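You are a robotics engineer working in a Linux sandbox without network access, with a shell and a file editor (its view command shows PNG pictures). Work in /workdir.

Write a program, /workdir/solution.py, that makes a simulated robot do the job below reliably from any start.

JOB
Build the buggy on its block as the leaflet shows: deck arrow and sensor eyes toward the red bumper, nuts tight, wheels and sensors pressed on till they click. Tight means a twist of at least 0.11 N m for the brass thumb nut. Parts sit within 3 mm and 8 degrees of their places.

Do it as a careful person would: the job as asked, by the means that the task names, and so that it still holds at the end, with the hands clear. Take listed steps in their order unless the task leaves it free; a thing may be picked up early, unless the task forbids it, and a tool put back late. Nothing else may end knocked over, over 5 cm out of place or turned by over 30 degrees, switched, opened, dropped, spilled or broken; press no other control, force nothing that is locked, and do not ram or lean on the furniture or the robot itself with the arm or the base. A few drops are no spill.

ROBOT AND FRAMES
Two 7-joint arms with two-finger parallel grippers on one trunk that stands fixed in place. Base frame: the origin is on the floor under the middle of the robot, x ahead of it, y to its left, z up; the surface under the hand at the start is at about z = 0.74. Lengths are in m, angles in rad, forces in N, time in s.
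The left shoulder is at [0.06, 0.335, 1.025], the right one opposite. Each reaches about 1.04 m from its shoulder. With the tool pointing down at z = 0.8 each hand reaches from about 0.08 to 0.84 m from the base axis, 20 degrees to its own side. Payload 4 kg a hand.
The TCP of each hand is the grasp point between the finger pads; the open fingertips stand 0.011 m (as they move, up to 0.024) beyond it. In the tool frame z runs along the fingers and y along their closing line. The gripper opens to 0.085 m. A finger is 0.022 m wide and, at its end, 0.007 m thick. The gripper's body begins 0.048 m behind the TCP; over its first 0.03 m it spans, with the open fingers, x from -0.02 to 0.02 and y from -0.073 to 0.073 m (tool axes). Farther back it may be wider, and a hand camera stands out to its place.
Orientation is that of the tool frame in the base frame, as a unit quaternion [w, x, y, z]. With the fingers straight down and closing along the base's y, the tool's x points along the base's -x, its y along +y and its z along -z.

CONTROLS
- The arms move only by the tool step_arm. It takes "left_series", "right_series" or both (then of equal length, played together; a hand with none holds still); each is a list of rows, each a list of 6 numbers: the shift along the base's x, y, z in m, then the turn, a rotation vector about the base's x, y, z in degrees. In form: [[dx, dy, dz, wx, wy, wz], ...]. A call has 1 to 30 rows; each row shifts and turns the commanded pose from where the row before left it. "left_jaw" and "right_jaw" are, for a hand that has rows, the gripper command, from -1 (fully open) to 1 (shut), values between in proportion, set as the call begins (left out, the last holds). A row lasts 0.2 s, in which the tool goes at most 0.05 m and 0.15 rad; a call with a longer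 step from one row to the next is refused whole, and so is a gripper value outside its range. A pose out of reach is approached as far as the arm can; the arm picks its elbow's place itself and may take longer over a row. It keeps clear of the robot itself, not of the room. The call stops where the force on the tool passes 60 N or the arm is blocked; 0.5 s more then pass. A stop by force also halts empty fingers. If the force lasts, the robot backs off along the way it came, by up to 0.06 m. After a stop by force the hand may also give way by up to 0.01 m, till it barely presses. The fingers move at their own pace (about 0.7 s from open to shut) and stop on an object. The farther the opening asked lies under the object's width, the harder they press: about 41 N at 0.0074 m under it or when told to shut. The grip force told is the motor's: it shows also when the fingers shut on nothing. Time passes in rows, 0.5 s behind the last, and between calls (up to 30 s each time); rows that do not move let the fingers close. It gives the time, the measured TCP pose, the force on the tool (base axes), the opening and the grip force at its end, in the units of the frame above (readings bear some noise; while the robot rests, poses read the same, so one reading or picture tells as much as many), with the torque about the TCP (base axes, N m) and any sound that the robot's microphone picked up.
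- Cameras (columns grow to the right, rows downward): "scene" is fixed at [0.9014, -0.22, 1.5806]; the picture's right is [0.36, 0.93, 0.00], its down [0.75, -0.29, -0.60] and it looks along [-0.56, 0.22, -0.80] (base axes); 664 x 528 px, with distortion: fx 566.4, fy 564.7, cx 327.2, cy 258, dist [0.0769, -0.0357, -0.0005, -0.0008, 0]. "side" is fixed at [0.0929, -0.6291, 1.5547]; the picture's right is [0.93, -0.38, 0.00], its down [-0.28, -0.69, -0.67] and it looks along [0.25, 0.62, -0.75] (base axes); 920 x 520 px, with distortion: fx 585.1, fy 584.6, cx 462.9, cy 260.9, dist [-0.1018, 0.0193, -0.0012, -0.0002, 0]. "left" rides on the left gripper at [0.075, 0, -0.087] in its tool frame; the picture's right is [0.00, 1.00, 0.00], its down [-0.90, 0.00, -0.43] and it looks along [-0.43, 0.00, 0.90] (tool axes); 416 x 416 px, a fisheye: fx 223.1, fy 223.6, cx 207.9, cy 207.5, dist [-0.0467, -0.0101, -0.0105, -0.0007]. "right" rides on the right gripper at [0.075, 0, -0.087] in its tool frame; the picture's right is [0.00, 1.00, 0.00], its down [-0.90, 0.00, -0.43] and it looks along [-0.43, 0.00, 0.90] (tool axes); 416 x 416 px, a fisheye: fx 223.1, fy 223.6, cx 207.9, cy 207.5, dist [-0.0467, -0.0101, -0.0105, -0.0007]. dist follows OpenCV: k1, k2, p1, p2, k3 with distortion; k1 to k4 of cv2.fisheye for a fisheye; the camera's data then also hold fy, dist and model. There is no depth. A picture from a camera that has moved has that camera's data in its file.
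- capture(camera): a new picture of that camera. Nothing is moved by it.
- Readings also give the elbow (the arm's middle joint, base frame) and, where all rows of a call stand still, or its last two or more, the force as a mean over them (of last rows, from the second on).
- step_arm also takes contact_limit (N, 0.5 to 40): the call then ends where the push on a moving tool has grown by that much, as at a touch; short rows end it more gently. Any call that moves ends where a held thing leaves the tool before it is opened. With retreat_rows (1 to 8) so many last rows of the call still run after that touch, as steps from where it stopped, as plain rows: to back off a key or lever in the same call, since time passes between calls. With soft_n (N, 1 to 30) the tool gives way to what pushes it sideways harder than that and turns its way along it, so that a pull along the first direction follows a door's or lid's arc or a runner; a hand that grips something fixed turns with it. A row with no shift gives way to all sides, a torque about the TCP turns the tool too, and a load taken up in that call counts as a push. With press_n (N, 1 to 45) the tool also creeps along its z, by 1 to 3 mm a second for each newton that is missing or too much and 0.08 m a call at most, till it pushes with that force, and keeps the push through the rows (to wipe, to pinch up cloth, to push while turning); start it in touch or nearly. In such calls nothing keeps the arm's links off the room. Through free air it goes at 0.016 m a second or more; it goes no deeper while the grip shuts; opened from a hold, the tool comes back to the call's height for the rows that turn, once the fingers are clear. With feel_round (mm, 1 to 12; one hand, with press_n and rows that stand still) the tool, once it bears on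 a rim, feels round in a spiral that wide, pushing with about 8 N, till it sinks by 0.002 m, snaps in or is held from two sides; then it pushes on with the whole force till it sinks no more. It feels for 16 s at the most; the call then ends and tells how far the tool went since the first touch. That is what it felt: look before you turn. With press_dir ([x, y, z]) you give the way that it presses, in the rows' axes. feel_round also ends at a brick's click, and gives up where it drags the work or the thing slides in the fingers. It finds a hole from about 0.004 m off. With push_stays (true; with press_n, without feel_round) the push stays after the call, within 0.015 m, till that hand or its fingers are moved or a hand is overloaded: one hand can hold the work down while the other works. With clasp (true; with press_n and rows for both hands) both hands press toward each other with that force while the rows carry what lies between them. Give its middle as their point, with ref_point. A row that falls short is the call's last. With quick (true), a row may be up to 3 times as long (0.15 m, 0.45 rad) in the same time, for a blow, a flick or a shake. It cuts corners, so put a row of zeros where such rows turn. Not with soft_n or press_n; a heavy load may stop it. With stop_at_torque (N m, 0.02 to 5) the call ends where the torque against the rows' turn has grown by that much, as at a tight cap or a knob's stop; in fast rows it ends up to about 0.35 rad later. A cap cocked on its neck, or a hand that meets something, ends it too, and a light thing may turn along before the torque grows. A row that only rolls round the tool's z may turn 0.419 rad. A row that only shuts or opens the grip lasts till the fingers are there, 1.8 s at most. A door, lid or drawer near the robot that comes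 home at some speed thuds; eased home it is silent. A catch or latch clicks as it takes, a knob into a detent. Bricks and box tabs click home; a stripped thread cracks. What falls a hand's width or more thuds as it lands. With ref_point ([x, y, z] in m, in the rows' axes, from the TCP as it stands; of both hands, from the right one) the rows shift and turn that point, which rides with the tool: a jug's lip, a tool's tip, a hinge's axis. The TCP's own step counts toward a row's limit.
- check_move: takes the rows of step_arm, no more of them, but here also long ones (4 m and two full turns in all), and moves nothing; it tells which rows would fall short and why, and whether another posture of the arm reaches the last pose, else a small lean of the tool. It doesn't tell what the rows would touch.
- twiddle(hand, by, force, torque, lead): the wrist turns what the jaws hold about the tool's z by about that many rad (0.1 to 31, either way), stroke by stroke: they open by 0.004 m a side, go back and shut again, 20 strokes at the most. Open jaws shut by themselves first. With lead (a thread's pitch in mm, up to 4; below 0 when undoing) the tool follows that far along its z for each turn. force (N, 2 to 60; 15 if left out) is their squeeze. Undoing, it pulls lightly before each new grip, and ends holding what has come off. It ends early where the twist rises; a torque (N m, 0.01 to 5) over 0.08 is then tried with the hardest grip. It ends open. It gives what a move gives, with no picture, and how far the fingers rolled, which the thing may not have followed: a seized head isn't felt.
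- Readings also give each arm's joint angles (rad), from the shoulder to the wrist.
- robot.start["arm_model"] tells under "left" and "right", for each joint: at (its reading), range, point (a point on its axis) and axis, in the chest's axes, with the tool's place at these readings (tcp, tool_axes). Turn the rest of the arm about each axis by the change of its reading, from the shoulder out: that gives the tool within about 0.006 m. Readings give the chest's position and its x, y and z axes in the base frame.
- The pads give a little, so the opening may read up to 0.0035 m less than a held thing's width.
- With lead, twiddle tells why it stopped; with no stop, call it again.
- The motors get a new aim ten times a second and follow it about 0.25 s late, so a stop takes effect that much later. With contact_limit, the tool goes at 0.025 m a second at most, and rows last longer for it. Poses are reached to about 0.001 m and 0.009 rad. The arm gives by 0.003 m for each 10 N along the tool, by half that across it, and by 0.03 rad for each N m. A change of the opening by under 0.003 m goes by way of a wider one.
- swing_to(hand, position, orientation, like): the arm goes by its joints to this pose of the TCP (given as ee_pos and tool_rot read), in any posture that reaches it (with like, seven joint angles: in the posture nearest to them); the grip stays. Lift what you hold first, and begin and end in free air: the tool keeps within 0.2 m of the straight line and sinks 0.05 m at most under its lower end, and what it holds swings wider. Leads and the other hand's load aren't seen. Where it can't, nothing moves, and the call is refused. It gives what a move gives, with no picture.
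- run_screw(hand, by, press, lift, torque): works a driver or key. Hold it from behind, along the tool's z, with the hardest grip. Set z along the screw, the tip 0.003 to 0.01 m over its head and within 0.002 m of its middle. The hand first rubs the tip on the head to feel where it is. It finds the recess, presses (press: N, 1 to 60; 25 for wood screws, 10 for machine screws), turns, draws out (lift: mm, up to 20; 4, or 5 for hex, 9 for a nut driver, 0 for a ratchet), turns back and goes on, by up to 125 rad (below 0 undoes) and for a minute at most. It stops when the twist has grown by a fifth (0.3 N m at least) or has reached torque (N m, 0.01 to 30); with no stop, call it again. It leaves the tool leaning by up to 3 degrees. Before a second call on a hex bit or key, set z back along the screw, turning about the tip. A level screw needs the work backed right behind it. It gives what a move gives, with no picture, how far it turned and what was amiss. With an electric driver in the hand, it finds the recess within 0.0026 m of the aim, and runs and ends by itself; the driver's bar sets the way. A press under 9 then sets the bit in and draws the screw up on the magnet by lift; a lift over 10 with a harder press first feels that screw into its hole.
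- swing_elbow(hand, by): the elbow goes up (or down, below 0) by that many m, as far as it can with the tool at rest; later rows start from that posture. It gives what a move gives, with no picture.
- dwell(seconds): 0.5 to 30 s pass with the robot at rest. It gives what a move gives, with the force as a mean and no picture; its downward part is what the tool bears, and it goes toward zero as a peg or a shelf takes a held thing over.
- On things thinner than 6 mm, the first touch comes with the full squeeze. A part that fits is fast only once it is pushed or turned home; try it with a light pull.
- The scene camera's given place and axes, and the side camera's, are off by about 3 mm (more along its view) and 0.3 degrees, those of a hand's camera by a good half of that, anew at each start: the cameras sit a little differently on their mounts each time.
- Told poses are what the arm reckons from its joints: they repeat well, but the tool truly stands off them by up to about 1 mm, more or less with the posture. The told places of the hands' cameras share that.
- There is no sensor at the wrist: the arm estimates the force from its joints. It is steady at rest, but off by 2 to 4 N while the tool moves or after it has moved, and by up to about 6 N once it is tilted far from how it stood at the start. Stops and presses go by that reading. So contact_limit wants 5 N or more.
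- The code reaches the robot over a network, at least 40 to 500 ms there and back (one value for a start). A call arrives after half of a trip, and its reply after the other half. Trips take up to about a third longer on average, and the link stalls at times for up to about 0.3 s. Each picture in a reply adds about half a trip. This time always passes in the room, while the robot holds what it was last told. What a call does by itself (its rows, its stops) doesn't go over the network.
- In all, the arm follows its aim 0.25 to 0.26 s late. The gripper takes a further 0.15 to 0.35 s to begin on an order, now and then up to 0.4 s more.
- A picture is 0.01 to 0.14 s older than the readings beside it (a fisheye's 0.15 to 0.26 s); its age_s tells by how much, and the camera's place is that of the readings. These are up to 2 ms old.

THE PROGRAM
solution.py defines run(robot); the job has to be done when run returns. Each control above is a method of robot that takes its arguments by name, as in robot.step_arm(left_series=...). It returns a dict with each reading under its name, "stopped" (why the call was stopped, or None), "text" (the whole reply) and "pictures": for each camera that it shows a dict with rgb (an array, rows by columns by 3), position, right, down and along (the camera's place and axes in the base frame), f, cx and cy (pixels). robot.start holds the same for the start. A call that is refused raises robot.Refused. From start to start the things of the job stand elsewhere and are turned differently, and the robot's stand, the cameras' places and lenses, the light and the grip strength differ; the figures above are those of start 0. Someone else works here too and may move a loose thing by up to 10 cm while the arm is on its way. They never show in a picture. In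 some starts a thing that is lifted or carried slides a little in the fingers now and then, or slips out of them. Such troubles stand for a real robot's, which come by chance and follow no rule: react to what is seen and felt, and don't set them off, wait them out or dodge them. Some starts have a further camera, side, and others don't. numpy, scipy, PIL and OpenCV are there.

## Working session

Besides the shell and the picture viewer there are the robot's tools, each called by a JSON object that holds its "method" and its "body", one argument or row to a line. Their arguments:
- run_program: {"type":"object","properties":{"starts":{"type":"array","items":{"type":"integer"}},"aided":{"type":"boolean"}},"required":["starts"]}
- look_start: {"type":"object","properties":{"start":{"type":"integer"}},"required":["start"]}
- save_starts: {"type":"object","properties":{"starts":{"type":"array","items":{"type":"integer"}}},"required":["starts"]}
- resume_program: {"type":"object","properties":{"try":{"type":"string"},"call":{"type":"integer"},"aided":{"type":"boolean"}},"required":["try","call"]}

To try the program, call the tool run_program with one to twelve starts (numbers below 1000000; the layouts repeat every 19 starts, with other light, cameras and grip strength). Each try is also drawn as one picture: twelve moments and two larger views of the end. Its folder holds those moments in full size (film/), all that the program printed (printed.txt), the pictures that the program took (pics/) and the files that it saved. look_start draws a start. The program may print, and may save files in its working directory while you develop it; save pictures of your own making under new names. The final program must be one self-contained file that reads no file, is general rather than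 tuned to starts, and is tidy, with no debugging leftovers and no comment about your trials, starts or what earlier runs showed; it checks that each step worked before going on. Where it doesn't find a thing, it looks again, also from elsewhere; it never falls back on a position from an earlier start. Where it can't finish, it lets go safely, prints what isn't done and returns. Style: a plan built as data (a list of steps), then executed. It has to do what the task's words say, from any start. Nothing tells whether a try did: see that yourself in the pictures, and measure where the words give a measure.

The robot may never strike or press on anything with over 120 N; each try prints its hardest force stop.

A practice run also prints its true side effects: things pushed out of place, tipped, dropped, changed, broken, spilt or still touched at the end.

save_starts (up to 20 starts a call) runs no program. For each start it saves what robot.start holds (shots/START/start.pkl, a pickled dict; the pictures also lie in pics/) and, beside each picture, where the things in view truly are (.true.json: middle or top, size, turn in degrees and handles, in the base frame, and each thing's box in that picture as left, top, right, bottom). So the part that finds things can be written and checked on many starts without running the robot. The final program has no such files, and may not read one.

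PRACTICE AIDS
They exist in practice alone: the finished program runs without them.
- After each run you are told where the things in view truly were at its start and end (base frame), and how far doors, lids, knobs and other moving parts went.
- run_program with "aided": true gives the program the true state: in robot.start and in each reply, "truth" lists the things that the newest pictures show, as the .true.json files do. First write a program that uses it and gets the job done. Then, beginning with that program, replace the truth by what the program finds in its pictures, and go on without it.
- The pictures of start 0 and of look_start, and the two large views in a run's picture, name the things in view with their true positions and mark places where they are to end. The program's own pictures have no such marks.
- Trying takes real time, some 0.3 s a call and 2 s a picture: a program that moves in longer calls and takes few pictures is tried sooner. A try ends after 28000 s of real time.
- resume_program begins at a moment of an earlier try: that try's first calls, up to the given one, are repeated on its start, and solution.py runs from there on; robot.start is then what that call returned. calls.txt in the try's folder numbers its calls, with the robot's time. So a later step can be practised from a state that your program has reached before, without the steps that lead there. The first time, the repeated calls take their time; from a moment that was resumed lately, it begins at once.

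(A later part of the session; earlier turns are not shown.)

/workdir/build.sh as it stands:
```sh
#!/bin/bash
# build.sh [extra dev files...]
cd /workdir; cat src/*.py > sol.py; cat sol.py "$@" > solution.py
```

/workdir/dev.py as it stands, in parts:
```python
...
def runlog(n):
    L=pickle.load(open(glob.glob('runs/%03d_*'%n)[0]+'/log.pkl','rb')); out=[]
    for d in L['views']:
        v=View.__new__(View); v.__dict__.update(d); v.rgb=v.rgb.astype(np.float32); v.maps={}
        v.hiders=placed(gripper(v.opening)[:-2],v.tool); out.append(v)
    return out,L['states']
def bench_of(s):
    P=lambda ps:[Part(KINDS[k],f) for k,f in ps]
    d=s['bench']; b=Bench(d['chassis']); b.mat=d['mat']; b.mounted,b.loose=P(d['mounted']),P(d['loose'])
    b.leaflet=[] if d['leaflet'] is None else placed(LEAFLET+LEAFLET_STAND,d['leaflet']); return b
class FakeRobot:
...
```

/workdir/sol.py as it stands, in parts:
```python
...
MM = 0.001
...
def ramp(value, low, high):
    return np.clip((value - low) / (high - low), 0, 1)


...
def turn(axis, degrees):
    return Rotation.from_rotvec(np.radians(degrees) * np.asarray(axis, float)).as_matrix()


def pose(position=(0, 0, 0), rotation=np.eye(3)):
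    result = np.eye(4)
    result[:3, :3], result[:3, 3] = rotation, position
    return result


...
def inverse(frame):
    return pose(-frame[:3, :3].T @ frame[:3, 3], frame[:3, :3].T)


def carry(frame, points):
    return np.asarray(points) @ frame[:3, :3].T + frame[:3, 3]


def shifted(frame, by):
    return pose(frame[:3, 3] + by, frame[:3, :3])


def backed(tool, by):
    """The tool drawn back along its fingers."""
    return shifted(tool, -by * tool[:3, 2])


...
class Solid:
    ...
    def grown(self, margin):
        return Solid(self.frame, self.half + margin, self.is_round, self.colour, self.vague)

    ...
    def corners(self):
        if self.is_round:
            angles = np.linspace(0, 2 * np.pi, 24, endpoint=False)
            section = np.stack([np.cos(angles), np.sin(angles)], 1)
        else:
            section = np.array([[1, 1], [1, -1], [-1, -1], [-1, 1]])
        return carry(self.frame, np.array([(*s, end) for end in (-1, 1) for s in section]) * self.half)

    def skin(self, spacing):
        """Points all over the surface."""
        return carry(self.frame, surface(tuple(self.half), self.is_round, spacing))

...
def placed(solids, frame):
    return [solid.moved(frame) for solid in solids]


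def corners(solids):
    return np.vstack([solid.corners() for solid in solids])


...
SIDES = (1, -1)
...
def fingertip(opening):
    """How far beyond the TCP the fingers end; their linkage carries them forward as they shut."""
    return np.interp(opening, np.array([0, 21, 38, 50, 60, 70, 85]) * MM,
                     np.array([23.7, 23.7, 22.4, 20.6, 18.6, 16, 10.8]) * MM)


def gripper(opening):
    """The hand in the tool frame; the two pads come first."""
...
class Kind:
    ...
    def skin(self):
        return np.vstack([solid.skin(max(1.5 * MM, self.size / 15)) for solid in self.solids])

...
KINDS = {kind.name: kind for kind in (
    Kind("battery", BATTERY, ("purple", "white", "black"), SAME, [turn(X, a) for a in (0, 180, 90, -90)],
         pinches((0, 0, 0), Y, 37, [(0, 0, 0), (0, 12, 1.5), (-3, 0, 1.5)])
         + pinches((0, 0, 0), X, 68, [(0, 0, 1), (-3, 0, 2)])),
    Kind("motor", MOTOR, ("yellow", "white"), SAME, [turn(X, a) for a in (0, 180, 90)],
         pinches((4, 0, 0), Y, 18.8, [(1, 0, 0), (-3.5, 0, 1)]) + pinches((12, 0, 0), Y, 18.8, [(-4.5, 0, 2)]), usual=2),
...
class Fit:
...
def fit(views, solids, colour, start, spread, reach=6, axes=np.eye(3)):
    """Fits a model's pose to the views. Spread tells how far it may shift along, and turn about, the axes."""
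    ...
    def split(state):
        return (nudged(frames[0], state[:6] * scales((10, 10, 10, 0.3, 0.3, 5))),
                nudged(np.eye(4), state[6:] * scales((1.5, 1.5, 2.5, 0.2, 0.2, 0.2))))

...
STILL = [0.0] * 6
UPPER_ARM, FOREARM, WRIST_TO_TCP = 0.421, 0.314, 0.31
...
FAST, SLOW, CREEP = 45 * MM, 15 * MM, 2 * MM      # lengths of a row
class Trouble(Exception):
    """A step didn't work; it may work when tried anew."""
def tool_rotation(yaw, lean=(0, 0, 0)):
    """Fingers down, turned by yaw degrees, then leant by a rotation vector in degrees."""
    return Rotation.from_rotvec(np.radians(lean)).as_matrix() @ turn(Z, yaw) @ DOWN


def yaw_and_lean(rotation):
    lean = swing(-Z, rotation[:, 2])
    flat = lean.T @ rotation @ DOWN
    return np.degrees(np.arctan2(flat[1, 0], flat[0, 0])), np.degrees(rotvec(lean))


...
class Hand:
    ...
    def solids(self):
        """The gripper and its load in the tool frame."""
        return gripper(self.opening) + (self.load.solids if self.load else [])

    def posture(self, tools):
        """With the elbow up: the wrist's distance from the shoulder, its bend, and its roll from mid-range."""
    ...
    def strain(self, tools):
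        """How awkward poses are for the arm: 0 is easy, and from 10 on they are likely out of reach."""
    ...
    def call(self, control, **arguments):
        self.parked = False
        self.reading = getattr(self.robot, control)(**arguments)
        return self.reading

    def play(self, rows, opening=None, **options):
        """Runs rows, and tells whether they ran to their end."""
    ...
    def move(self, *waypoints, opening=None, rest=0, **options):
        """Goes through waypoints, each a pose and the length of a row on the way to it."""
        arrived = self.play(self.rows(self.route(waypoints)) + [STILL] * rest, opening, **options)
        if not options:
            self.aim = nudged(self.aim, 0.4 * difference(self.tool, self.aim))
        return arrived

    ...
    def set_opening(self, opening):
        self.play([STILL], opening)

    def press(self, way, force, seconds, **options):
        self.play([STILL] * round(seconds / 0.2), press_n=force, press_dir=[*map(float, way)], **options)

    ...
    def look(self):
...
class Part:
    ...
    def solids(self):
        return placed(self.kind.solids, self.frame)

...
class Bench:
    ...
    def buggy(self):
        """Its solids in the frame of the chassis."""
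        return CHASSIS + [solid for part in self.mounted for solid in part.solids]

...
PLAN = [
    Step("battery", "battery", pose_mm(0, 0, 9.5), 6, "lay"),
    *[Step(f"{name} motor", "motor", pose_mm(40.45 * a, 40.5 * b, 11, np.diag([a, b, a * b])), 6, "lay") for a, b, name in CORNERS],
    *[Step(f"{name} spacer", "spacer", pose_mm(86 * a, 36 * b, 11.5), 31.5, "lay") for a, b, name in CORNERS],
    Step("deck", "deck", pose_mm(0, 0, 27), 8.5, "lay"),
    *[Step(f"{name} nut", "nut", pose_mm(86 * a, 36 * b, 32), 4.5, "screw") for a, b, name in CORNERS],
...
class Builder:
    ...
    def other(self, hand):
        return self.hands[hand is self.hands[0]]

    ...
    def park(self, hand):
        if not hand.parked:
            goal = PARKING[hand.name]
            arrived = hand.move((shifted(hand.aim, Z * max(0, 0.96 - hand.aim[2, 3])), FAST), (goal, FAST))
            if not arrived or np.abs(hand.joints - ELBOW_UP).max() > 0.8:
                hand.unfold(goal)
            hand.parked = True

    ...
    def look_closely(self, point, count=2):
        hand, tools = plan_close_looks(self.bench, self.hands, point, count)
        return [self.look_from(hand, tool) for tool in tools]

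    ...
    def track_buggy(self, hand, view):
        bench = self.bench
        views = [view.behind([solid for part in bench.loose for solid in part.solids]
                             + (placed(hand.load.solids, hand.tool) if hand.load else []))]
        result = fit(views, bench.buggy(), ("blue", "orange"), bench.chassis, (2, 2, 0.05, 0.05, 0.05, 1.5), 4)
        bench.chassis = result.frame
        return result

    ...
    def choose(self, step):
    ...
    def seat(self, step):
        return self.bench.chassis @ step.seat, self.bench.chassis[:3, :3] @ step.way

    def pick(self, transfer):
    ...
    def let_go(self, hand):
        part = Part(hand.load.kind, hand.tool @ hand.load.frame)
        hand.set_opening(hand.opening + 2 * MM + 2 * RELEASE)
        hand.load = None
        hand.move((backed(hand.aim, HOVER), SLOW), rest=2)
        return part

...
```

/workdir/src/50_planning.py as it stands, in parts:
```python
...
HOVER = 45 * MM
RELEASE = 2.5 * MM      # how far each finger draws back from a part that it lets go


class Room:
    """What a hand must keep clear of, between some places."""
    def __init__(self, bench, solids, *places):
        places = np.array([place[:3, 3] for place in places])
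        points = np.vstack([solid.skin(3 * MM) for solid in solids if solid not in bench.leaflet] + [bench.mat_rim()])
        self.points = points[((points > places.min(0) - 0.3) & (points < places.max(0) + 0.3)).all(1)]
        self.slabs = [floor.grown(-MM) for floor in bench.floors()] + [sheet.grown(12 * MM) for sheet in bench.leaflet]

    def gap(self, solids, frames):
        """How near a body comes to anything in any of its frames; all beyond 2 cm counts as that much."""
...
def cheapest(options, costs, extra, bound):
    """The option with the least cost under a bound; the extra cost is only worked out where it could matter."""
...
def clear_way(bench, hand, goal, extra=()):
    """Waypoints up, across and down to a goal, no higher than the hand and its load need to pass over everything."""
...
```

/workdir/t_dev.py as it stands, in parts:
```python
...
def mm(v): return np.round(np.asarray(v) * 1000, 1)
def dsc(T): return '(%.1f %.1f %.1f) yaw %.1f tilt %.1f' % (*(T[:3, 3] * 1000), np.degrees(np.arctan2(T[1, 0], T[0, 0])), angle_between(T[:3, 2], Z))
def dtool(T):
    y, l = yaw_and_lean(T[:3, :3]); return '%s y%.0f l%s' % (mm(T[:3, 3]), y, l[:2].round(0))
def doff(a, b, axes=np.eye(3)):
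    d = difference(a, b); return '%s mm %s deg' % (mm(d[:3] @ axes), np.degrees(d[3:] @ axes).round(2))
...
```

```bash
cd /workdir
cat >> src/50_planning.py <<'EOF'
def plan_hold(bench, hand, point, worker, work):
    """The pose in which a hand's shut fingers bear on the deck at a point, well away from the other hand's work."""
    body, tools = gripper(0), []
    for yaw in range(0, 360, 30):
        for lean in (25, 35, 45):
            for toward in range(-60, 61, 30):
                tool = backed(pose(point, tool_rotation(yaw, -hand.side * lean * turn(Z, toward)[:, 0])), fingertip(0))
                tools.append(shifted(tool, Z * (point[2] - corners(placed(body[:2], tool))[:, 2].min())))
    tools = np.array(tools)
    apart = hand.side * (backed(work[0], WRIST_TO_TCP)[1, 3] - (tools[:, 1, 3] - WRIST_TO_TCP * tools[:, 1, 2]))
    room = Room(bench, bench.solids(), pose(point))
    busy = Room(bench, [solid.grown(15 * MM) for tool in work for solid in placed(worker.solids(), tool)], pose(point))

    def crowding(tool):
        return room.crowding(body, [shifted(tool, 4 * MM * Z)]) + 20 * ramp(busy.gap(body, [tool, backed(tool, HOVER)]), 20 * MM, 0) ** 2

    tool, _ = cheapest(tools, hand.strain(tools) + 10 * ramp(-apart, 0.25, 0.1), crowding, 20)
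    if tool is None:
        raise Trouble("no hand can hold the buggy down")
    return tool


EOF
cat > t_main.py <<'EOF'
def fix(B):
    b=B.bench
    b.chassis=pose((.4302,.0275,.7755),turn(Z,-93.6))
    b.mounted=[Part(KINDS[s.kind],s.seat) for s in PLAN[:10]]
    b.loose=[p for p in b.loose if p.kind.name not in('scanner','sonar')]
    b.loose+=[Part(KINDS['scanner'],pose((.2247,-.0419,.7566))),Part(KINDS['sonar'],pose((.5903,-.2844,.7462),turn(Z,170.4)@turn(Y,53.5)))]
    for h in B.hands: h.misplacings=[]; h.aim=h.tool
def bring(B,tr,step):
    h=tr.hand; f=h.load.frame; B.bring(tr,step); h.load.frame=f
def tq(h): return h.reading[h.name+'_ft_torque']
def nuts(B):
    b=B.bench
    step=PLAN[11]
    tr=B.choose(step); h=tr.hand
    B.pick(tr)
    tr.place=pose(tr.place[:3,3],tool_rotation(150)); bring(B,tr,step)
    home=B.home(h,step)
    h.move((shifted(home,Z*12*MM),5*MM)); h.move((shifted(home,Z*8*MM),5*MM))
    h.move((shifted(home,-Z*2*MM),1*MM),contact_limit=6); print('touch',doff(h.tool,home),np.degrees(h.joints).round())
    for k in range(4):
        r=h.call('twiddle',hand=h.name,by=31,force=15,torque=0.2,lead=0.7); h.aim=h.tool
        print('at',mm(h.tool[:3,3]-home[:3,3]),dtool(h.tool),np.degrees(h.joints).round())
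        if r['stopped']: break
    h.load=None
    b.mounted.append(Part(KINDS['nut'],step.seat))
    h.move((backed(h.aim,HOVER),SLOW),rest=2); B.track_buggy(h,h.look())
    home=pose((b.chassis@step.seat)[:3,3]+Z*21.5*MM,tool_rotation(200))
    h.move((backed(home,HOVER),SLOW),rest=2); B.track_buggy(h,h.look())
    home=pose((b.chassis@step.seat)[:3,3]+Z*21.5*MM,tool_rotation(200))
    h.move((backed(home,10*MM),SLOW));h.move((home,SLOW))
    for k in range(4): h.play([[0,0,0,0,0,-1.5]]); print('FREE',tq(h),round(yaw_and_lean(h.tool[:3,:3])[0],2))
    h.set_opening(0); print('SHUT',tq(h))
    for k in range(8): h.play([[0,0,0,0,0,-1.5]]); print('TURN',tq(h),round(yaw_and_lean(h.tool[:3,:3])[0],2))
    h.set_opening(24*MM); print('OPEN',tq(h))
    h.move((backed(h.aim,HOVER),SLOW),rest=2)
    b.chassis=max((fit([h.look()],b.buggy(),('blue','orange'),(b.chassis@step.seat)@pose(rotation=turn(Z,a))@inverse(step.seat),(2,2,.05,.05,.05,2),6) for a in (0,-4,-8,-12)),key=lambda f:f.support).frame; print(dsc(b.chassis))
def clicks(B):
    b=B.bench
    for step in (PLAN[14],PLAN[15],PLAN[18],PLAN[19]):
      try:
        tr=B.choose(step); h=tr.hand; o=B.other(h)
        B.pick(tr); bring(B,tr,step); way=B.seat(step)[1]
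        if step.kind=='wheel':
            p=carry(b.chassis,[step.seat[0,3],-36*MM*np.sign(step.seat[1,3]),27*MM])
            t=plan_hold(b,o,p,h,[B.home(h,step),h.aim]); print('hold',dtool(t),o.strain(t))
            goals=clear_way(b,o,backed(t,HOVER),placed(h.solids(),h.tool))
            print(o.move(*[(g,FAST) for g in goals],opening=0), o.move((shifted(t,4*MM*Z),SLOW)))
            o.move((shifted(t,-4*MM*Z),CREEP),contact_limit=6); print('holder',doff(o.tool,t))
            o.press(-Z,35,2,push_stays=True); print('holder',doff(o.tool,t))
            B.track_buggy(h,h.look())
        home=B.home(h,step)
        h.move((shifted(home,-way*(step.depth+8)*MM),5*MM)); h.move((shifted(home,-way*(step.depth+4)*MM),5*MM))
        h.move((shifted(home,way*3*MM),1*MM),contact_limit=6); print('touch',doff(h.tool,home))
        for f,opt in ((10,dict(feel_round=3) if step.kind=='wheel' else {}),(15,{}),(22,{}),(30,{})):
            h.press(way,f,2,**opt); print('pressed',f,doff(h.tool,home))
            if 'click' in h.reading['text']: print('CLICK',{k:v for k,v in h.reading.items() if 'sound' in k}); break
        h.play([STILL]*3); print('rest',doff(h.tool,home))
        h.look()
        B.let_go(h); b.mounted.append(Part(KINDS[step.kind],step.seat))
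        B.track_buggy(h,h.look())
        if step.kind=='wheel':
            o.move((backed(o.aim,HOVER),SLOW)); B.park(o)
        B.look_closely((b.chassis@step.seat)[:3,3],3)
      except Trouble as e: print('TROUBLE',e)
def main(B):
    fix(B)
    (nuts if 'truth' in B.hands[0].robot.start else clicks)(B)
EOF
./build.sh t_dev.py t_state.py t_main.py; cat > e10.py <<'EOF'
from dev import *
import time
vs,S=runlog(8); b=bench_of(S['end']); b.mounted=[Part(KINDS[s.kind],s.seat) for s in PLAN[:10]]
b.loose=[p for p in b.loose if p.kind.name not in('scanner','sonar')]
b.loose+=[Part(KINDS['scanner'],pose((.2247,-.0419,.7566))),Part(KINDS['sonar'],pose((.5903,-.2844,.7462),turn(Z,170.4)@turn(Y,53.5)))]
B=Builder(FakeRobot()); B.bench=b
for step in PLAN[14:]:
    t0=time.time(); tr=B.choose(step)
    if not tr: print(step.title,None); continue
    h=tr.hand; print(step.title,h.name,round(tr.cost,1),tr.grip.cost,dtool(tr.pick),dtool(tr.place),round(time.time()-t0,1))
    b.loose.remove(tr.part)
    if step.kind=='wheel':
        h.load=Part(tr.part.kind,inverse(tr.grip.tool)); h.reading=dict(h.reading); h.reading[h.name+'_grip_width']=.06
        p=carry(b.chassis,[step.seat[0,3],-36*MM*np.sign(step.seat[1,3]),27*MM]); way=B.seat(step)[1]
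        t=plan_hold(b,B.other(h),p,h,[tr.place,shifted(tr.place,-way*.028)]); print('   hold',dtool(t),B.other(h).strain(t),round(time.time()-t0,1)); h.load=None
    b.mounted.append(Part(KINDS[step.kind],step.seat))
EOF
python e10.py
```

```text
front left wheel right 1.9 0.5 [ 508. -154.  785.] y-180 l[-0. 15.] [489. -38. 794.] y-4 l[ -1. -15.] 2.2
Traceback (most recent call last):
  File "/workdir/e10.py", line 15, in <module>
    t=plan_hold(b,B.other(h),p,h,[tr.place,shifted(tr.place,-way*.028)]); print('   hold',dtool(t),B.other(h).strain(t),round(time.time()-t0,1)); h.load=None
  File "/workdir/sol.py", line 1188, in plan_hold
    raise Trouble("no hand can hold the buggy down")
sol.Trouble: no hand can hold the buggy down
```

```bash
cd /workdir && cat > e11.py <<'EOF'
exec(open('e10.py').read().split('for step in')[0])
step=PLAN[14]; tr=B.choose(step); h=tr.hand; o=B.other(h)
h.load=Part(tr.part.kind,inverse(tr.grip.tool)); h.reading=dict(h.reading); h.reading[h.name+'_grip_width']=.06
point=carry(b.chassis,[step.seat[0,3],-36*MM*np.sign(step.seat[1,3]),27*MM]); way=B.seat(step)[1]
room=Room(b,b.solids(),pose(point)); body=gripper(0)
busy=Room(b,placed(h.solids(),tr.place),pose(point))
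for yaw in range(0,360,45):
  for lean in (30,45):
    tool=backed(pose(point,tool_rotation(yaw,(-lean,0,0))),fingertip(0)); tool=shifted(tool,Z*(point[2]-corners(placed(body[:2],tool))[:,2].min()))
    print(yaw,lean,np.round(o.strain(tool),1),np.round(o.posture(tool),2),round(room.gap(body,[shifted(tool,.004*Z)])*1000,1),round(min(s.gap(busy.points).min() for s in placed(body,tool))*1000,1))
EOF
python e11.py
```

```text
0 30 4.6 [  0.39  27.44 149.92] 3.8 -27.6
0 45 2.6 [  0.35  41.32 111.39] 3.6 -11.4
45 30 7.1 [   0.39   27.62 -164.12] 4.4 -27.7
45 45 7.0 [  0.35  41.25 157.42] 4.3 -7.6
90 30 1.6 [   0.39   27.56 -119.45] 4.0 -27.4
90 45 7.1 [   0.35   41.28 -157.93] 4.1 -15.7
135 30 1.2 [  0.39  27.62 -74.12] 4.4 -27.7
135 45 2.7 [   0.35   41.25 -112.58] -3.1 -15.9
180 30 1.1 [  0.39  27.44 -30.08] 3.8 -27.6
180 45 2.4 [  0.35  41.32 -68.61] 3.6 -11.4
225 30 1.1 [ 0.39 27.62 15.88] 4.4 -27.7
225 45 2.3 [  0.35  41.25 -22.58] 4.3 -7.6
270 30 1.2 [ 0.39 27.56 60.55] 4.0 -27.4
270 45 2.3 [ 0.35 41.28 22.07] 4.1 -4.0
315 30 1.4 [  0.39  27.62 105.88] 4.4 -27.7
315 45 2.4 [ 0.35 41.25 67.42] -3.1 -5.7
```

```bash
cd /workdir && python - <<'EOF'
f='src/50_planning.py'; t=open(f).read(); t=t[:t.index('def plan_hold')]+'''def plan_hold(bench, hand, worker, work):
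    """The pose in which a hand's shut fingers bear on the deck, near the other hand's work but well clear of it."""
    body, tools = gripper(0), []
    for point in carry(bench.chassis, np.array(HOLDING_SPOTS) * MM):
        for yaw in range(0, 360, 45):
            for lean in (20, 32):
                for toward in (-35, 0, 35):
                    tool = backed(pose(point, tool_rotation(yaw, -hand.side * lean * turn(Z, toward)[:, 0])), fingertip(0))
                    tools.append(shifted(tool, Z * (point[2] - corners(placed(body[:2], tool))[:, 2].min())))
    tools = np.array(tools)
    wrists = tools[:, :3, 3] - WRIST_TO_TCP * tools[:, :3, 2]
    apart = hand.side * (wrists[:, 1] - backed(work[0], WRIST_TO_TCP)[1, 3])
    lever = np.abs((tools[:, :3, 3] - work[0][:3, 3]) @ bench.chassis[:3, 0])
    room = Room(bench, bench.solids(), bench.chassis)
    busy = Room(bench, [solid.grown(10 * MM) for tool in work for solid in placed(worker.solids(), tool)], bench.chassis)

    def crowding(tool):
        cost = 20 * ramp(busy.gap(body, [tool, backed(tool, HOVER)]), 20 * MM, 0) ** 2
        return cost if cost >= 20 else cost + room.crowding(body, [shifted(tool, 4 * MM * Z)])

    tool, _ = cheapest(tools, hand.strain(tools) + 10 * ramp(apart, 0.25, 0.1) + lever / 0.05, crowding, 20)
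    if tool is None:
        raise Trouble("no hand can hold the buggy down")
    return tool


'''
t=t.replace('''RELEASE = 2.5 * MM      # how far each finger draws back from a part that it lets go
''','''RELEASE = 2.5 * MM      # how far each finger draws back from a part that it lets go
HOLDING_SPOTS = [(-55, 0, 27), *[(x, 35 * b, 27) for x in (-55, 20, 55) for b in SIDES]]
''').replace('solid.skin(3 * MM) for solid in solids if','solid.skin(max(3 * MM, solid.half.min() / 4)) for solid in solids if')
open(f,'w').write(t)
t=open('t_main.py').read()
t=t.replace("            p=carry(b.chassis,[step.seat[0,3],-36*MM*np.sign(step.seat[1,3]),27*MM])\n","").replace("plan_hold(b,o,p,h,","plan_hold(b,o,h,")
open('t_main.py','w').write(t)
t=open('e10.py').read().replace("B.other(h),p,h,","B.other(h),h,"); open('e10.py','w').write(t)
EOF
./build.sh t_dev.py t_state.py t_main.py; python e10.py
```

```text
front left wheel right 1.9 0.5 [ 508. -154.  785.] y-180 l[-0. 15.] [489. -38. 794.] y-4 l[ -1. -15.] 2.2
   hold [431.  95. 829.] y-135 l[-32.  -0.] 1.1380655185689863 2.3
front right wheel right 0.6 0.5 [ 506. -249.  784.] y180 l[-0. -0.] [355. -29. 793.] y176 l[-0. -0.] 1.8
   hold [473.  90. 829.] y180 l[-26.  18.] 1.1400818957581946 1.9
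rear left wheel left 3.3 0.5 [508. 217. 785.] y180 l[ 0. 15.] [497.  85. 794.] y-4 l[ -1. -15.] 5.2
   hold [391.  -3. 830.] y45 l[32.  0.] 1.4238239052841144 5.3
rear right wheel left 0.5 0.5 [506. 311. 784.] y-180 l[ 0. -0.] [363.  94. 793.] y176 l[-0. -0.] 2.0
   hold [461.  -7. 830.] y135 l[32.  0.] 1.1464571026338077 2.1
sonar right 3.8 0.5 [ 581. -283.  767.] y170 l[-1. -8.] [422. -40. 831.] y-94 l[-45.   3.] 0.6
scanner left 0.0 0.0 [225. -42. 781.] y120 l[0. 0.] [428.  46. 852.] y146 l[-0. -0.] 0.1
```

{"method": "resume_program", "body": {
  "try": "008_start0",
  "call": 309,
  "aided": true
}}

```text
start 0: the program ran to its end; ended at 916 s after 40 calls; force stops 0; side effects: none; picture: runs/010_start0/film.png
truly, at the start (base frame, m): purple drive battery middle [0.343, 0.095, 0.757], turned -138.0 degrees; yellow gear motor middle [0.361, 0.209, 0.759], turned 90.0 degrees; white deck spacer middle [0.279, -0.005, 0.759], turned 147.0 degrees; yellow gear motor middle [0.429, 0.209, 0.759], turned 90.0 degrees; white deck spacer middle [0.231, -0.103, 0.759], turned 84.0 degrees; yellow gear motor middle [0.361, 0.315, 0.759], turned -90.0 degrees; white deck spacer middle [0.508, -0.073, 0.759], turned 5.0 degrees; yellow gear motor middle [0.429, 0.315, 0.759], turned -90.0 degrees; white deck spacer middle [0.402, 0.155, 0.759], turned -139.0 degrees; orange buggy deck middle [0.39, -0.202, 0.776], turned -90.0 degrees; white-rimmed road wheel middle [0.512, 0.216, 0.778], turned -90.0 degrees; white-rimmed road wheel middle [0.512, 0.311, 0.778], turned -90.0 degrees; white-rimmed road wheel middle [0.512, -0.154, 0.778], turned -90.0 degrees; white-rimmed road wheel middle [0.512, -0.249, 0.778], turned -90.0 degrees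; brass thumb nut middle [0.597, -0.124, 0.745], turned 77.0 degrees; brass thumb nut middle [0.244, -0.305, 0.753], turned 5.0 degrees
truly, at the end (base frame, m): yellow gear motor middle [0.38, -0.012, 0.786], turned 86.0 degrees; white deck spacer middle [0.389, -0.058, 0.786], turned 170.0 degrees; yellow gear motor middle [0.475, -0.017, 0.786], turned 87.0 degrees; yellow gear motor middle [0.385, 0.069, 0.786], turned -93.0 degrees; white deck spacer middle [0.461, -0.062, 0.786], turned -42.0 degrees; yellow gear motor middle [0.48, 0.064, 0.786], turned -94.0 degrees; orange buggy deck middle [0.43, 0.026, 0.812], turned -94.0 degrees; white-rimmed road wheel middle [0.512, 0.216, 0.778], turned -90.0 degrees; white-rimmed road wheel middle [0.512, 0.311, 0.778], turned -90.0 degrees; white-rimmed road wheel middle [0.512, -0.154, 0.778], turned -90.0 degrees; white-rimmed road wheel middle [0.512, -0.249, 0.778], turned -90.0 degrees; brass thumb nut middle [0.389, -0.058, 0.806], turned -23.0 degrees; brass thumb nut middle [0.244, -0.305, 0.753], turned 5.0 degrees; brass thumb nut middle [0.478, -0.352, 0.745], turned 82.0 degrees; brass thumb nut middle [0.467, -0.275, 0.753], turned -17.0 degrees; round laser scanner middle [0.226, -0.042, 0.766], turned 126.0 degrees
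-0.11] deg [ 37.  28.  -3. 105.   2.  48. -21.]
 buggy [-0.   0.2 -0.1] mm [-0.01 -0.05  0.03] deg (430.2 26.2 775.2) yaw -93.3 tilt 0.2 0.5332081041612697 456
  #329 t894 step_ r n3  -> [389.6 -57.7 838.3] w22.3 F[1.9 1.4 2. ]  
  #330 t896 step_ r n1  -> [389.1 -57.1 828.4] w22.3 F[1.2 0.5 0. ]  
  #331 t896 step_ r n1  -> [389.5 -57.6 828. ] w22.3 F[1.4 0.7 1.2]  
FREE [-0.03, 0.27, 0.02] -161.36
  #332 t898 step_ r n1  -> [388.8 -57.6 828.8] w22.3 F[1.6 0.  1.7]  
FREE [0.07, 0.26, -0.01] -163.09
  #333 t899 step_ r n1  -> [389.3 -57.3 828.6] w22.3 F[ 1.6  0.8 -1.2]  
FREE [-0.07, 0.37, -0.02] -164.49
  #334 t900 step_ r n1  -> [389.5 -57.3 828.8] w22.3 F[ 0.2  0.4 -1. ]  
FREE [-0.07, 0.16, -0.01] -165.75
  #335 t901 step_ r n1 {'right_jaw': 1.0} -> [389.5 -57.6 828.8] w15.1 F[ 0.6 -0.5 -0.4]  
SHUT [-0.07, 0.22, 0.0]
  #336 t902 step_ r n1  -> [389.6 -57.6 828.8] w15.1 F[1.8 0.  0.3]  
TURN [-0.01, 0.35, 0.03] -167.37
  #337 t903 step_ r n1  -> [389.5 -57.6 828.8] w15.1 F[ 1.4 -0.5  0.5]  
TURN [0.07, 0.3, 0.08] -168.86
  #338 t904 step_ r n1  -> [389.5 -57.6 828.8] w15.1 F[1.9 0.4 0.6]  
TURN [-0.08, 0.37, 0.09] -170.48
  #339 t905 step_ r n1  -> [389.5 -57.6 828.8] w14.9 F[ 2.1 -0.2  0.5]  
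TURN [0.0, 0.41, 0.12] -171.86
  #340 t906 step_ r n1  -> [389.5 -57.6 828.8] w14.9 F[2.8 0.5 0.4]  
TURN [-0.12, 0.52, 0.1] -173.35
  #341 t908 step_ r n1  -> [389.5 -57.6 828.8] w14.9 F[3.1 1.2 0.7]  
TURN [-0.16, 0.49, 0.09] -174.84
  #342 t908 step_ r n1  -> [389.5 -57.6 828.9] w14.9 F[ 2.6 -0.4  1.1]  
TURN [0.09, 0.43, 0.09] -176.33
  #343 t910 step_ r n1  -> [389.5 -57.7 828.8] w14.4 F[ 3.3 -0.2 -0.3]  
TURN [-0.02, 0.54, 0.15] -177.82
  #344 t911 step_ r n1 {'right_jaw': 0.44} -> [389.5 -57.7 828.8] w24.5 F[ 2.9  0.1 -0.9]  
OPEN [-0.02, 0.48, 0.13]
  #345 t913 step_ r n6  -> [389.5 -57.3 873.6] w24.5 F[ 1.6 -0.5  0.6]  
  #346 look 4 <genexpr> [389.5 -57.3 873.6] y-178 l[0. 0.] off aim [ 0.2  0.  -0. ] mm [0.08 0.06 0.04] deg [ 41.  28.   2. 105.  -1.  47. -36.]
  #347 look 5 <genexpr> [389.5 -57.3 873.6] y-178 l[0. 0.] off aim [ 0.2  0.  -0. ] mm [0.08 0.06 0.04] deg [ 41.  28.   2. 105.  -1.  47. -36.]
  #348 look 6 <genexpr> [389.5 -57.3 873.6] y-178 l[0. 0.] off aim [ 0.2  0.  -0. ] mm [0.08 0.06 0.04] deg [ 41.  28.   2. 105.  -1.  47. -36.]
  #349 look 7 <genexpr> [389.5 -57.3 873.6] y-178 l[0. 0.] off aim [ 0.2  0.  -0. ] mm [0.08 0.06 0.04] deg [ 41.  28.   2. 105.  -1.  47. -36.]
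(430.0 26.5 775.1) yaw -93.4 tilt 0.2
STATE end call 349 t 913.1
```

{"method": "resume_program", "body": {
  "try": "008_start0",
  "call": 309
}}

```text
start 0: the program ran to its end; ended at 716 s after 13 calls; force stops 0; side effects: wj wheel2 is still touched; wj deck is still touched; picture: runs/011_start0/film.png
truly, at the start (base frame, m): purple drive battery middle [0.343, 0.095, 0.757], turned -138.0 degrees; yellow gear motor middle [0.361, 0.209, 0.759], turned 90.0 degrees; white deck spacer middle [0.279, -0.005, 0.759], turned 147.0 degrees; yellow gear motor middle [0.429, 0.209, 0.759], turned 90.0 degrees; white deck spacer middle [0.231, -0.103, 0.759], turned 84.0 degrees; yellow gear motor middle [0.361, 0.315, 0.759], turned -90.0 degrees; white deck spacer middle [0.508, -0.073, 0.759], turned 5.0 degrees; yellow gear motor middle [0.429, 0.315, 0.759], turned -90.0 degrees; white deck spacer middle [0.402, 0.155, 0.759], turned -139.0 degrees; orange buggy deck middle [0.39, -0.202, 0.776], turned -90.0 degrees; white-rimmed road wheel middle [0.512, 0.216, 0.778], turned -90.0 degrees; white-rimmed road wheel middle [0.512, 0.311, 0.778], turned -90.0 degrees; white-rimmed road wheel middle [0.512, -0.154, 0.778], turned -90.0 degrees; white-rimmed road wheel middle [0.512, -0.249, 0.778], turned -90.0 degrees; brass thumb nut middle [0.597, -0.124, 0.745], turned 77.0 degrees; brass thumb nut middle [0.244, -0.305, 0.753], turned 5.0 degrees
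truly, at the end (base frame, m): yellow gear motor middle [0.381, -0.01, 0.786], turned 86.0 degrees; white deck spacer middle [0.389, -0.056, 0.786], turned 170.0 degrees; yellow gear motor middle [0.476, -0.016, 0.786], turned 87.0 degrees; yellow gear motor middle [0.386, 0.071, 0.786], turned -94.0 degrees; white deck spacer middle [0.461, -0.061, 0.787], turned -42.0 degrees; yellow gear motor middle [0.481, 0.065, 0.786], turned -94.0 degrees; orange buggy deck middle [0.431, 0.027, 0.812], turned -94.0 degrees; white-rimmed road wheel middle [0.512, 0.216, 0.778], turned -90.0 degrees; white-rimmed road wheel middle [0.512, 0.311, 0.778], turned -90.0 degrees; white-rimmed road wheel middle [0.518, -0.04, 0.787], turned 87.0 degrees; white-rimmed road wheel middle [0.512, -0.249, 0.778], turned -90.0 degrees; brass thumb nut middle [0.597, -0.124, 0.745], turned 77.0 degrees; brass thumb nut middle [0.244, -0.305, 0.753], turned 5.0 degrees; brass thumb nut middle [0.478, -0.352, 0.745], turned 82.0 degrees; brass thumb nut middle [0.467, -0.275, 0.753], turned -17.0 degrees; round laser scanner middle [0.226, -0.042, 0.766], turned 126.0 degrees
.7] w70.1 F[ 2.9  1.1 -1. ]  
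  #315 t696 step_ r n1 {'right_jaw': 1.0} -> [ 508.8 -153.4  785.7] w60.0 F[ 3.3 -1.1 -0.3]  
  #316 t697 step_ r n2  -> [ 508.9 -153.2  804.5] w60.0 F[ 1.3 -0.2 -1.6]  
  #317 t704 step_ r n30  -> [521.9 -39.3 794.3] w60.0 F[ 1.7  0.8 -0.5]  
  #318 look 1 bring [521.9 -39.3 794.3] y-4 l[ -1. -15.] off aim [1.  0.3 0.2] mm [ 0.08 -0.04 -0.05] deg [ 17.  48. -34.  97.  56.  43.  94.]
 buggy [-0.6  1.4 -0.1] mm [0.12 0.05 0.05] deg (429.6 28.9 775.4) yaw -93.5 tilt 0.1 0.44819028003331607 259
 load [-1.2 -0.1  0.1] mm [ 0.06 -3.28  0.29] deg 0.29984558865622046
hold [398.1  98.5 829.5] y-135 l[-32.  -0.] 1.1379968232690505
  #319 t710 step_ l n16 {'left_jaw': 1.0} -> [397.3 121.4 867.5] w0.0 F[3.2 0.2 0.4]  
  #320 t711 step_ l n3  -> [398.7  98.1 833.2] w0.0 F[ 1.4 -1.2  0. ]  
True True
  #321 t713 step_ l n4 {'contact_limit': 6} -> [397.9  98.1 826.1] w0.0 F[ 2.4 -0.4  2.2]  
holder [-0.2 -0.4 -3.4] mm [ 0.08 -0.23  0.2 ] deg
loat, way)], **options)
    ~~~~~~~~~^^^^^^^^^^^^^^^^^^^^^^^^^^^^^^^^^^^^^^^^^^^^^^^^^^^^^^^^^^^^^^^^^^^^^^^^^^^^^^^^^^^^^^^^
  File "solution.py", line 775, in play
    self.call("step_arm", **{self.name + "_series": rows[first:first + 30]}, **options)
    ~~~~~~~~~^^^^^^^^^^^^^^^^^^^^^^^^^^^^^^^^^^^^^^^^^^^^^^^^^^^^^^^^^^^^^^^^^^^^^^^^^^
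  File "solution.py", line 767, in call
    self.reading = getattr(self.robot, control)(**arguments)
                   ~~~~~~~~~~~~~~~~~~~~~~~~~~~~^^^^^^^^^^^^^
  File "solution.py", line 1426, in f
    o = {a: (np.round(b, 2).tolist() if not isinstance(b, str) else b) for a, b in k.items() if 'series' not in a and a not in ('hand', 'like', 'orientation')}
             ~~~~~~~~^^^^^^
    return _wrapfunc(a, 'round', decimals=decimals, out=out)
    return _wrapit(obj, method, *args, **kwds)
    result = getattr(arr, method)(*args, **kwds)
numpy._core._exceptions._UFuncOutputCastingError: Cannot cast ufunc 'multiply' output from dtype('float64') to dtype('bool') with casting rule 'same_kind'

STATE end call 322 t 715.9
```

```bash
cd /workdir; sed -i 's/if not isinstance(b, str) else b) for a, b/if not isinstance(b, (str, bool)) else b) for a, b/' t_dev.py; cut -c1-260 runs/010_start0/printed.txt | head -34; cut -c1-260 runs/011_start0/printed.txt | head -12; ./build.sh t_dev.py t_state.py t_main.py
```

```text
 plan nut (596.6 -123.9 744.9) yaw -90.0 tilt 0.0 0.5s right cost 0.8 grip 0.0 m5 pick [ 596.6 -123.9  766.1] y-135 l[-0.  0.] place [388.9 -56.1 828.7] y-139 l[0. 0.]
  #310 t681 step_ l n14  -> [ 419.3  420.5 1059.8] w33.1 F[ 1.3  1.4 -1.1]  
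  #311 t687 step_ r n20 {'right_jaw': 0.39} -> [ 596.3 -125.1  810.8] w26.4 F[ 2.2 -0.4 -1.2]  
  #312 look 0 pick [ 596.3 -125.1  810.8] y-135 l[-0. -0.] off aim [-0.2 -0.7 -0.2] mm [-0.23 -0.17  0.1 ] deg [ 15.  50. -11.  76.  11.  55.  17.]
 locate True [-0.4  0.8 -0. ] mm [-0.  0.  0.] deg (596.2 -123.1 744.9) yaw -90.0 tilt 0.0
  #313 t689 step_ r n1  -> [ 596.3 -123.5  796.2] w26.4 F[ 1.  -0.7  0.7]  
  #314 t691 step_ r n8 {'contact_limit': 8} -> [ 596.2 -123.8  765.4] w26.4 F[1.4 0.8 0.7]  
  #315 t693 step_ r n1 {'right_jaw': 1.0} -> [ 596.2 -123.8  765.8] w15.1 F[0.5 0.3 0.3]  
  #316 t694 step_ r n2  -> [ 595.7 -123.7  786. ] w15.1 F[ 2.7  1.2 -0.7]  
  #317 t698 step_ r n15  -> [389.1 -57.1 847.1] w15.1 F[ 1.1  1.1 -0.2]  
  #318 look 1 bring [389.1 -57.1 847.1] y150 l[-0.  0.] off aim [ 0.1 -0.6 -0.1] mm [-0.05  0.08 -0.01] deg [ 45.  31.   8. 107.  -6.  43. -64.]
 buggy [ 0.1  0.7 -0.1] mm [-0.08 -0.01  0.09] deg (430.3 28.2 775.4) yaw -93.5 tilt 0.1 0.4583464016163649 439
 load [ 0.1 -0.1  0.1] mm [ 0.  0. -0.] deg 0.5030667150526207
  #319 t700 step_ r n2  -> [388.2 -55.4 839.8] w14.9 F[2.1 0.4 0. ]  
  #320 t701 step_ r n1  -> [389.  -55.3 835.9] w14.9 F[1.2 2.2 1.1]  
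  #321 t704 step_ r n10 {'contact_limit': 6} -> [389.1 -55.3 831.7] w14.4 F[3.1 0.8 0.9] STOP row 9 (right hand): the force on the tool changed by as much as  
touch [ 0.4 -0.2  3.2] mm [-0.1  -0.03  0.  ] deg [ 45.  32.   8. 107.  -6.  41. -64.]
  #322 t764 twidd r n0 {'by': 31, 'force': 15, 'torque': 0.2, 'lead': 0.7} -> [388.2 -55.9 829.7] w22.3 F[ 3.1  0.3 -1.4]  fingers rolled: 15.01 | strokes: 6
at [-0.5 -0.8  1.2] [388.2 -55.9 829.7] y9 l[-0. -0.] [  72.   40.   48.  109.  -39.   50. -174.]
  #323 t837 twidd r n0 {'by': 31, 'force': 15, 'torque': 0.2, 'lead': 0.7} -> [389.1 -57.7 827.1] w22.3 F[ 1.7 -0.5  0.8]  fingers rolled: 15.708 | strokes: 6
at [ 0.4 -2.6 -1.4] [389.1 -57.7 827.1] y9 l[ 0. -0.] [  71.   40.   48.  109.  -40.   49. -173.]
  #324 t887 twidd r n0 {'by': 31, 'force': 15, 'torque': 0.2, 'lead': 0.7} -> [389.5 -58.2 826.2] w22.3 F[0.7 0.2 0.3] STOP t the wrist rose to the torque asked for fingers rolled: 7.191 | strokes: 5
at [ 0.8 -3.1 -2.3] [389.5 -58.2 826.2] y180 l[0. 1.] [ 40.  33.   1. 108.  -2.  40. -37.]
  #325 t890 step_ r n6  -> [389.6 -58.5 870.9] w22.3 F[ 2.2  1.1 -0.3]  
  #326 look 2 nuts [389.6 -58.5 870.9] y180 l[0. 1.] off aim [-0.2 -0.  -0.2] mm [ 0.  0. -0.] deg [ 40.  28.   2. 105.  -2.  47. -38.]
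 buggy [-0.1 -2.2 -0.1] mm [-0.04 -0.04  0.21] deg (430.2 26.0 775.3) yaw -93.3 tilt 0.1 0.5125464315949612 579
  #327 t892 step_ r n5  -> [389.4 -57.9 874.4] w22.3 F[ 2.6  1.3 -0.2]  
  #328 look 3 nuts [389.4 -57.9 874.4] y-160 l[-0.  0.] off aim [ 0.1 -0.1  0.3] mm [-0.02  0.14 -0.11] deg [ 37.  28.  -3. 105.   2.  48. -21.]
 buggy [-0.   0.2 -0.1] mm [-0.01 -0.05  0.03] deg (430.2 26.2 775.2) yaw -93.3 tilt 0.2 0.5332081041612697 456
  #329 t894 step_ r n3  -> [389.6 -57.7 838.3] w22.3 F[1.9 1.4 2. ]  
  #330 t896 step_ r n1  -> [389.1 -57.1 828.4] w22.3 F[1.2 0.5 0. ]  
  #331 t896 step_ r n1  -> [389.5 -57.6 828. ] w22.3 F[1.4 0.7 1.2]  
FREE [-0.03, 0.27, 0.02] -161.36
  #332 t898 step_ r n1  -> [388.8 -57.6 828.8] w22.3 F[1.6 0.  1.7]  
 plan wheel (510.0 -153.8 777.9) yaw 0.4 tilt 90.0 3.0s right cost 2.5 grip 0.5 m5 pick [ 507.9 -153.8  785.3] y-180 l[-0. 15.] place [492.4 -38.  793.9] y-4 l[ -1. -15.]
  #310 t683 step_ l n14  -> [ 419.5  419.8 1059.5] w33.1 F[ 1.6  0.6 -0.7]  
  #311 t690 step_ r n18 {'right_jaw': -0.65} -> [ 519.1 -154.2  829.5] w70.1 F[ 1.8 -1.  -1.3]  
  #312 look 0 pick [ 519.1 -154.2  829.5] y-180 l[-0. 15.] off aim [-0.3 -0.3  0.5] mm [-0.03  0.11  0.05] deg [ 15.  48.  -6.  77.  -1.  69. -18.]
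 locate True [ 0.3  0.9 -0. ] mm [ 0.    0.   -1.03] deg (510.3 -152.9 777.9) yaw 1.3 tilt 90.0
  #313 t691 step_ r n2  -> [ 515.4 -153.3  813.8] w70.1 F[ 1.5  0.1 -0.9]  
  #314 t694 step_ r n8 {'contact_limit': 8} -> [ 508.6 -153.4  784.7] w70.1 F[ 2.9  1.1 -1. ]  
  #315 t696 step_ r n1 {'right_jaw': 1.0} -> [ 508.8 -153.4  785.7] w60.0 F[ 3.3 -1.1 -0.3]  
  #316 t697 step_ r n2  -> [ 508.9 -153.2  804.5] w60.0 F[ 1.3 -0.2 -1.6]  
  #317 t704 step_ r n30  -> [521.9 -39.3 794.3] w60.0 F[ 1.7  0.8 -0.5]  
  #318 look 1 bring [521.9 -39.3 794.3] y-4 l[ -1. -15.] off aim [1.  0.3 0.2] mm [ 0.08 -0.04 -0.05] deg [ 17.  48. -34.  97.  56.  43.  94.]
 buggy [-0.6  1.4 -0.1] mm [0.12 0.05 0.05] deg (429.6 28.9 775.4) yaw -93.5 tilt 0.1 0.44819028003331607 259
```

{"method": "resume_program", "body": {
  "try": "008_start0",
  "call": 309
}}

```text
start 0: the program ran to its end; ended at 984 s after 121 calls; force stops 0; side effects: none; picture: runs/012_start0/film.png
truly, at the start (base frame, m): purple drive battery middle [0.343, 0.095, 0.757], turned -138.0 degrees; yellow gear motor middle [0.361, 0.209, 0.759], turned 90.0 degrees; white deck spacer middle [0.279, -0.005, 0.759], turned 147.0 degrees; yellow gear motor middle [0.429, 0.209, 0.759], turned 90.0 degrees; white deck spacer middle [0.231, -0.103, 0.759], turned 84.0 degrees; yellow gear motor middle [0.361, 0.315, 0.759], turned -90.0 degrees; white deck spacer middle [0.508, -0.073, 0.759], turned 5.0 degrees; yellow gear motor middle [0.429, 0.315, 0.759], turned -90.0 degrees; white deck spacer middle [0.402, 0.155, 0.759], turned -139.0 degrees; orange buggy deck middle [0.39, -0.202, 0.776], turned -90.0 degrees; white-rimmed road wheel middle [0.512, 0.216, 0.778], turned -90.0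 degrees; white-rimmed road wheel middle [0.512, 0.311, 0.778], turned -90.0 degrees; white-rimmed road wheel middle [0.512, -0.154, 0.778], turned -90.0 degrees; white-rimmed road wheel middle [0.512, -0.249, 0.778], turned -90.0 degrees; brass thumb nut middle [0.597, -0.124, 0.745], turned 77.0 degrees; brass thumb nut middle [0.244, -0.305, 0.753], turned 5.0 degrees
truly, at the end (base frame, m): yellow gear motor middle [0.399, -0.02, 0.786], turned 91.0 degrees; white deck spacer middle [0.412, -0.065, 0.786], turned 175.0 degrees; yellow gear motor middle [0.493, -0.018, 0.786], turned 91.0 degrees; white deck spacer middle [0.408, 0.107, 0.786], turned 70.0 degrees; yellow gear motor middle [0.397, 0.061, 0.786], turned -89.0 degrees; white deck spacer middle [0.483, -0.063, 0.786], turned -37.0 degrees; yellow gear motor middle [0.492, 0.062, 0.786], turned -89.0 degrees; orange buggy deck middle [0.446, 0.022, 0.812], turned -89.0 degrees; white-rimmed road wheel middle [0.512, 0.216, 0.778], turned -90.0 degrees; white-rimmed road wheel middle [0.512, 0.311, 0.778], turned -90.0 degrees; white-rimmed road wheel middle [0.53, -0.041, 0.76], turned 87.0 degrees; white-rimmed road wheel middle [0.356, -0.04, 0.76], turned -136.0 degrees; brass thumb nut middle [0.597, -0.124, 0.745], turned 77.0 degrees; brass thumb nut middle [0.244, -0.305, 0.753], turned 5.0 degrees; brass thumb nut middle [0.478, -0.352, 0.745], turned 82.0 degrees; brass thumb nut middle [0.467, -0.275, 0.753], turned -17.0 degrees
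.547382511766019
  #413 t942 step_ r n2  -> [428.8  47.1 868.8] w43.7 F[ 2.4  0.5 -0.7]  
  #414 t943 step_ r n1  -> [429.4  48.2 864.4] w43.7 F[ 4.1  3.4 -1.6]  
  #415 t946 step_ r n16 {'contact_limit': 6} -> [429.1  47.9 859.7] w43.7 F[3.6 2.4 1.1] STOP row 10 (right hand): the force on the tool changed by as much as 
touch [0.4 0.3 8.2] mm [ 0.24  0.13 -0.01] deg
  #416 t949 step_ r n10 {'press_n': 10, 'press_dir': [-0.0, 0.0, -1.0]} -> [429.2  48.4 859.5] w43.7 F[ 1.1  0.5 10. ]  
pressed 10 [0.5 0.8 8. ] mm [-0.05 -0.3   0.  ] deg
  #417 t952 step_ r n10 {'press_n': 15, 'press_dir': [-0.0, 0.0, -1.0]} -> [430.   49.1 859.6] w43.7 F[ 0.4 -0.3 14.5]  
pressed 15 [1.3 1.5 8.1] mm [ 0.   -0.4   0.01] deg
  #418 t955 step_ r n10 {'press_n': 22, 'press_dir': [-0.0, 0.0, -1.0]} -> [430.3  49.8 859.3] w43.7 F[ 1.  -1.6 21.2]  
pressed 22 [1.6 2.2 7.8] mm [ 0.1  -0.61 -0.08] deg
  #419 t957 step_ r n10 {'press_n': 30, 'press_dir': [-0.0, 0.0, -1.0]} -> [430.4  50.2 859.2] w43.7 F[ 0.4 -2.7 29.1]  
pressed 30 [1.7 2.6 7.7] mm [ 0.05 -0.76 -0.06] deg
  #420 t959 step_ r n3  -> [430.4  50.3 859.2] w43.7 F[ 0.6 -2.5 29.1]  
rest [1.7 2.7 7.7] mm [ 0.21 -0.81 -0.06] deg
  #421 look 25 clicks [430.4  50.3 859.2] y-124 l[-12.   7.] off aim [0.  0.1 0. ] mm [ 0.15 -0.05 -0.01] deg [ 38.  52. -20.  65.  17.  80.  -1.]
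  #422 t962 step_ r n1 {'right_jaw': -0.19} -> [430.2  50.3 859.8] w51.1 F[ 1.8  0.8 -0.2]  
  #423 t964 step_ r n6  -> [434.1  56.9 883.6] w51.1 F[ 1.5  1.  -0.5]  
  #424 look 26 clicks [434.1  56.9 883.6] y-124 l[-12.   8.] off aim [0. 0. 0.] mm [0. 0. 0.] deg [ 39.  52. -20.  60.  17.  85.  -0.]
 buggy [ 0.9 -2.3  0. ] mm [ 0.01  0.   -0.2 ] deg (426.2 24.2 775.4) yaw -93.7 tilt 0.2 0.07709622052445608 743
  #425 t971 step_ r n25 {'right_jaw': -1.0} -> [429.9  25.5 873.5] w85.2 F[-0.1 -0.7  0.9]  
  #426 look 27 look_from [429.9  25.5 873.5] y100 l[20.  3.] off aim [-0.3  0.2 -0.5] mm [ 0.03 -0.13  0.06] deg [ 33.  33.   1. 100. -28.  43. -93.]
  #427 t977 step_ r n23 {'right_jaw': -1.0} -> [440.1  54.6 873.8] w85.2 F[ 2.5 -0.9  0.3]  
  #428 look 28 look_from [440.1  54.6 873.8] y-140 l[-13.  15.] off aim [-0.3  1.  -0.4] mm [ 0.06  0.07 -0.08] deg [ 38.  57. -18.  52.  11.  92. -12.]
  #429 t983 step_ r n23 {'right_jaw': -1.0} -> [411.7  48.7 874.9] w85.2 F[ 2.1  3.  -0.9]  
  #430 look 29 look_from [411.7  48.7 874.9] y-20 l[ -7. -19.] off aim [0.2 0.5 0.3] mm [-0.08 -0.05  0.06] deg [ 36.  41. -37.  93.  51.  62.  65.]
STATE end call 430 t 983.1
```

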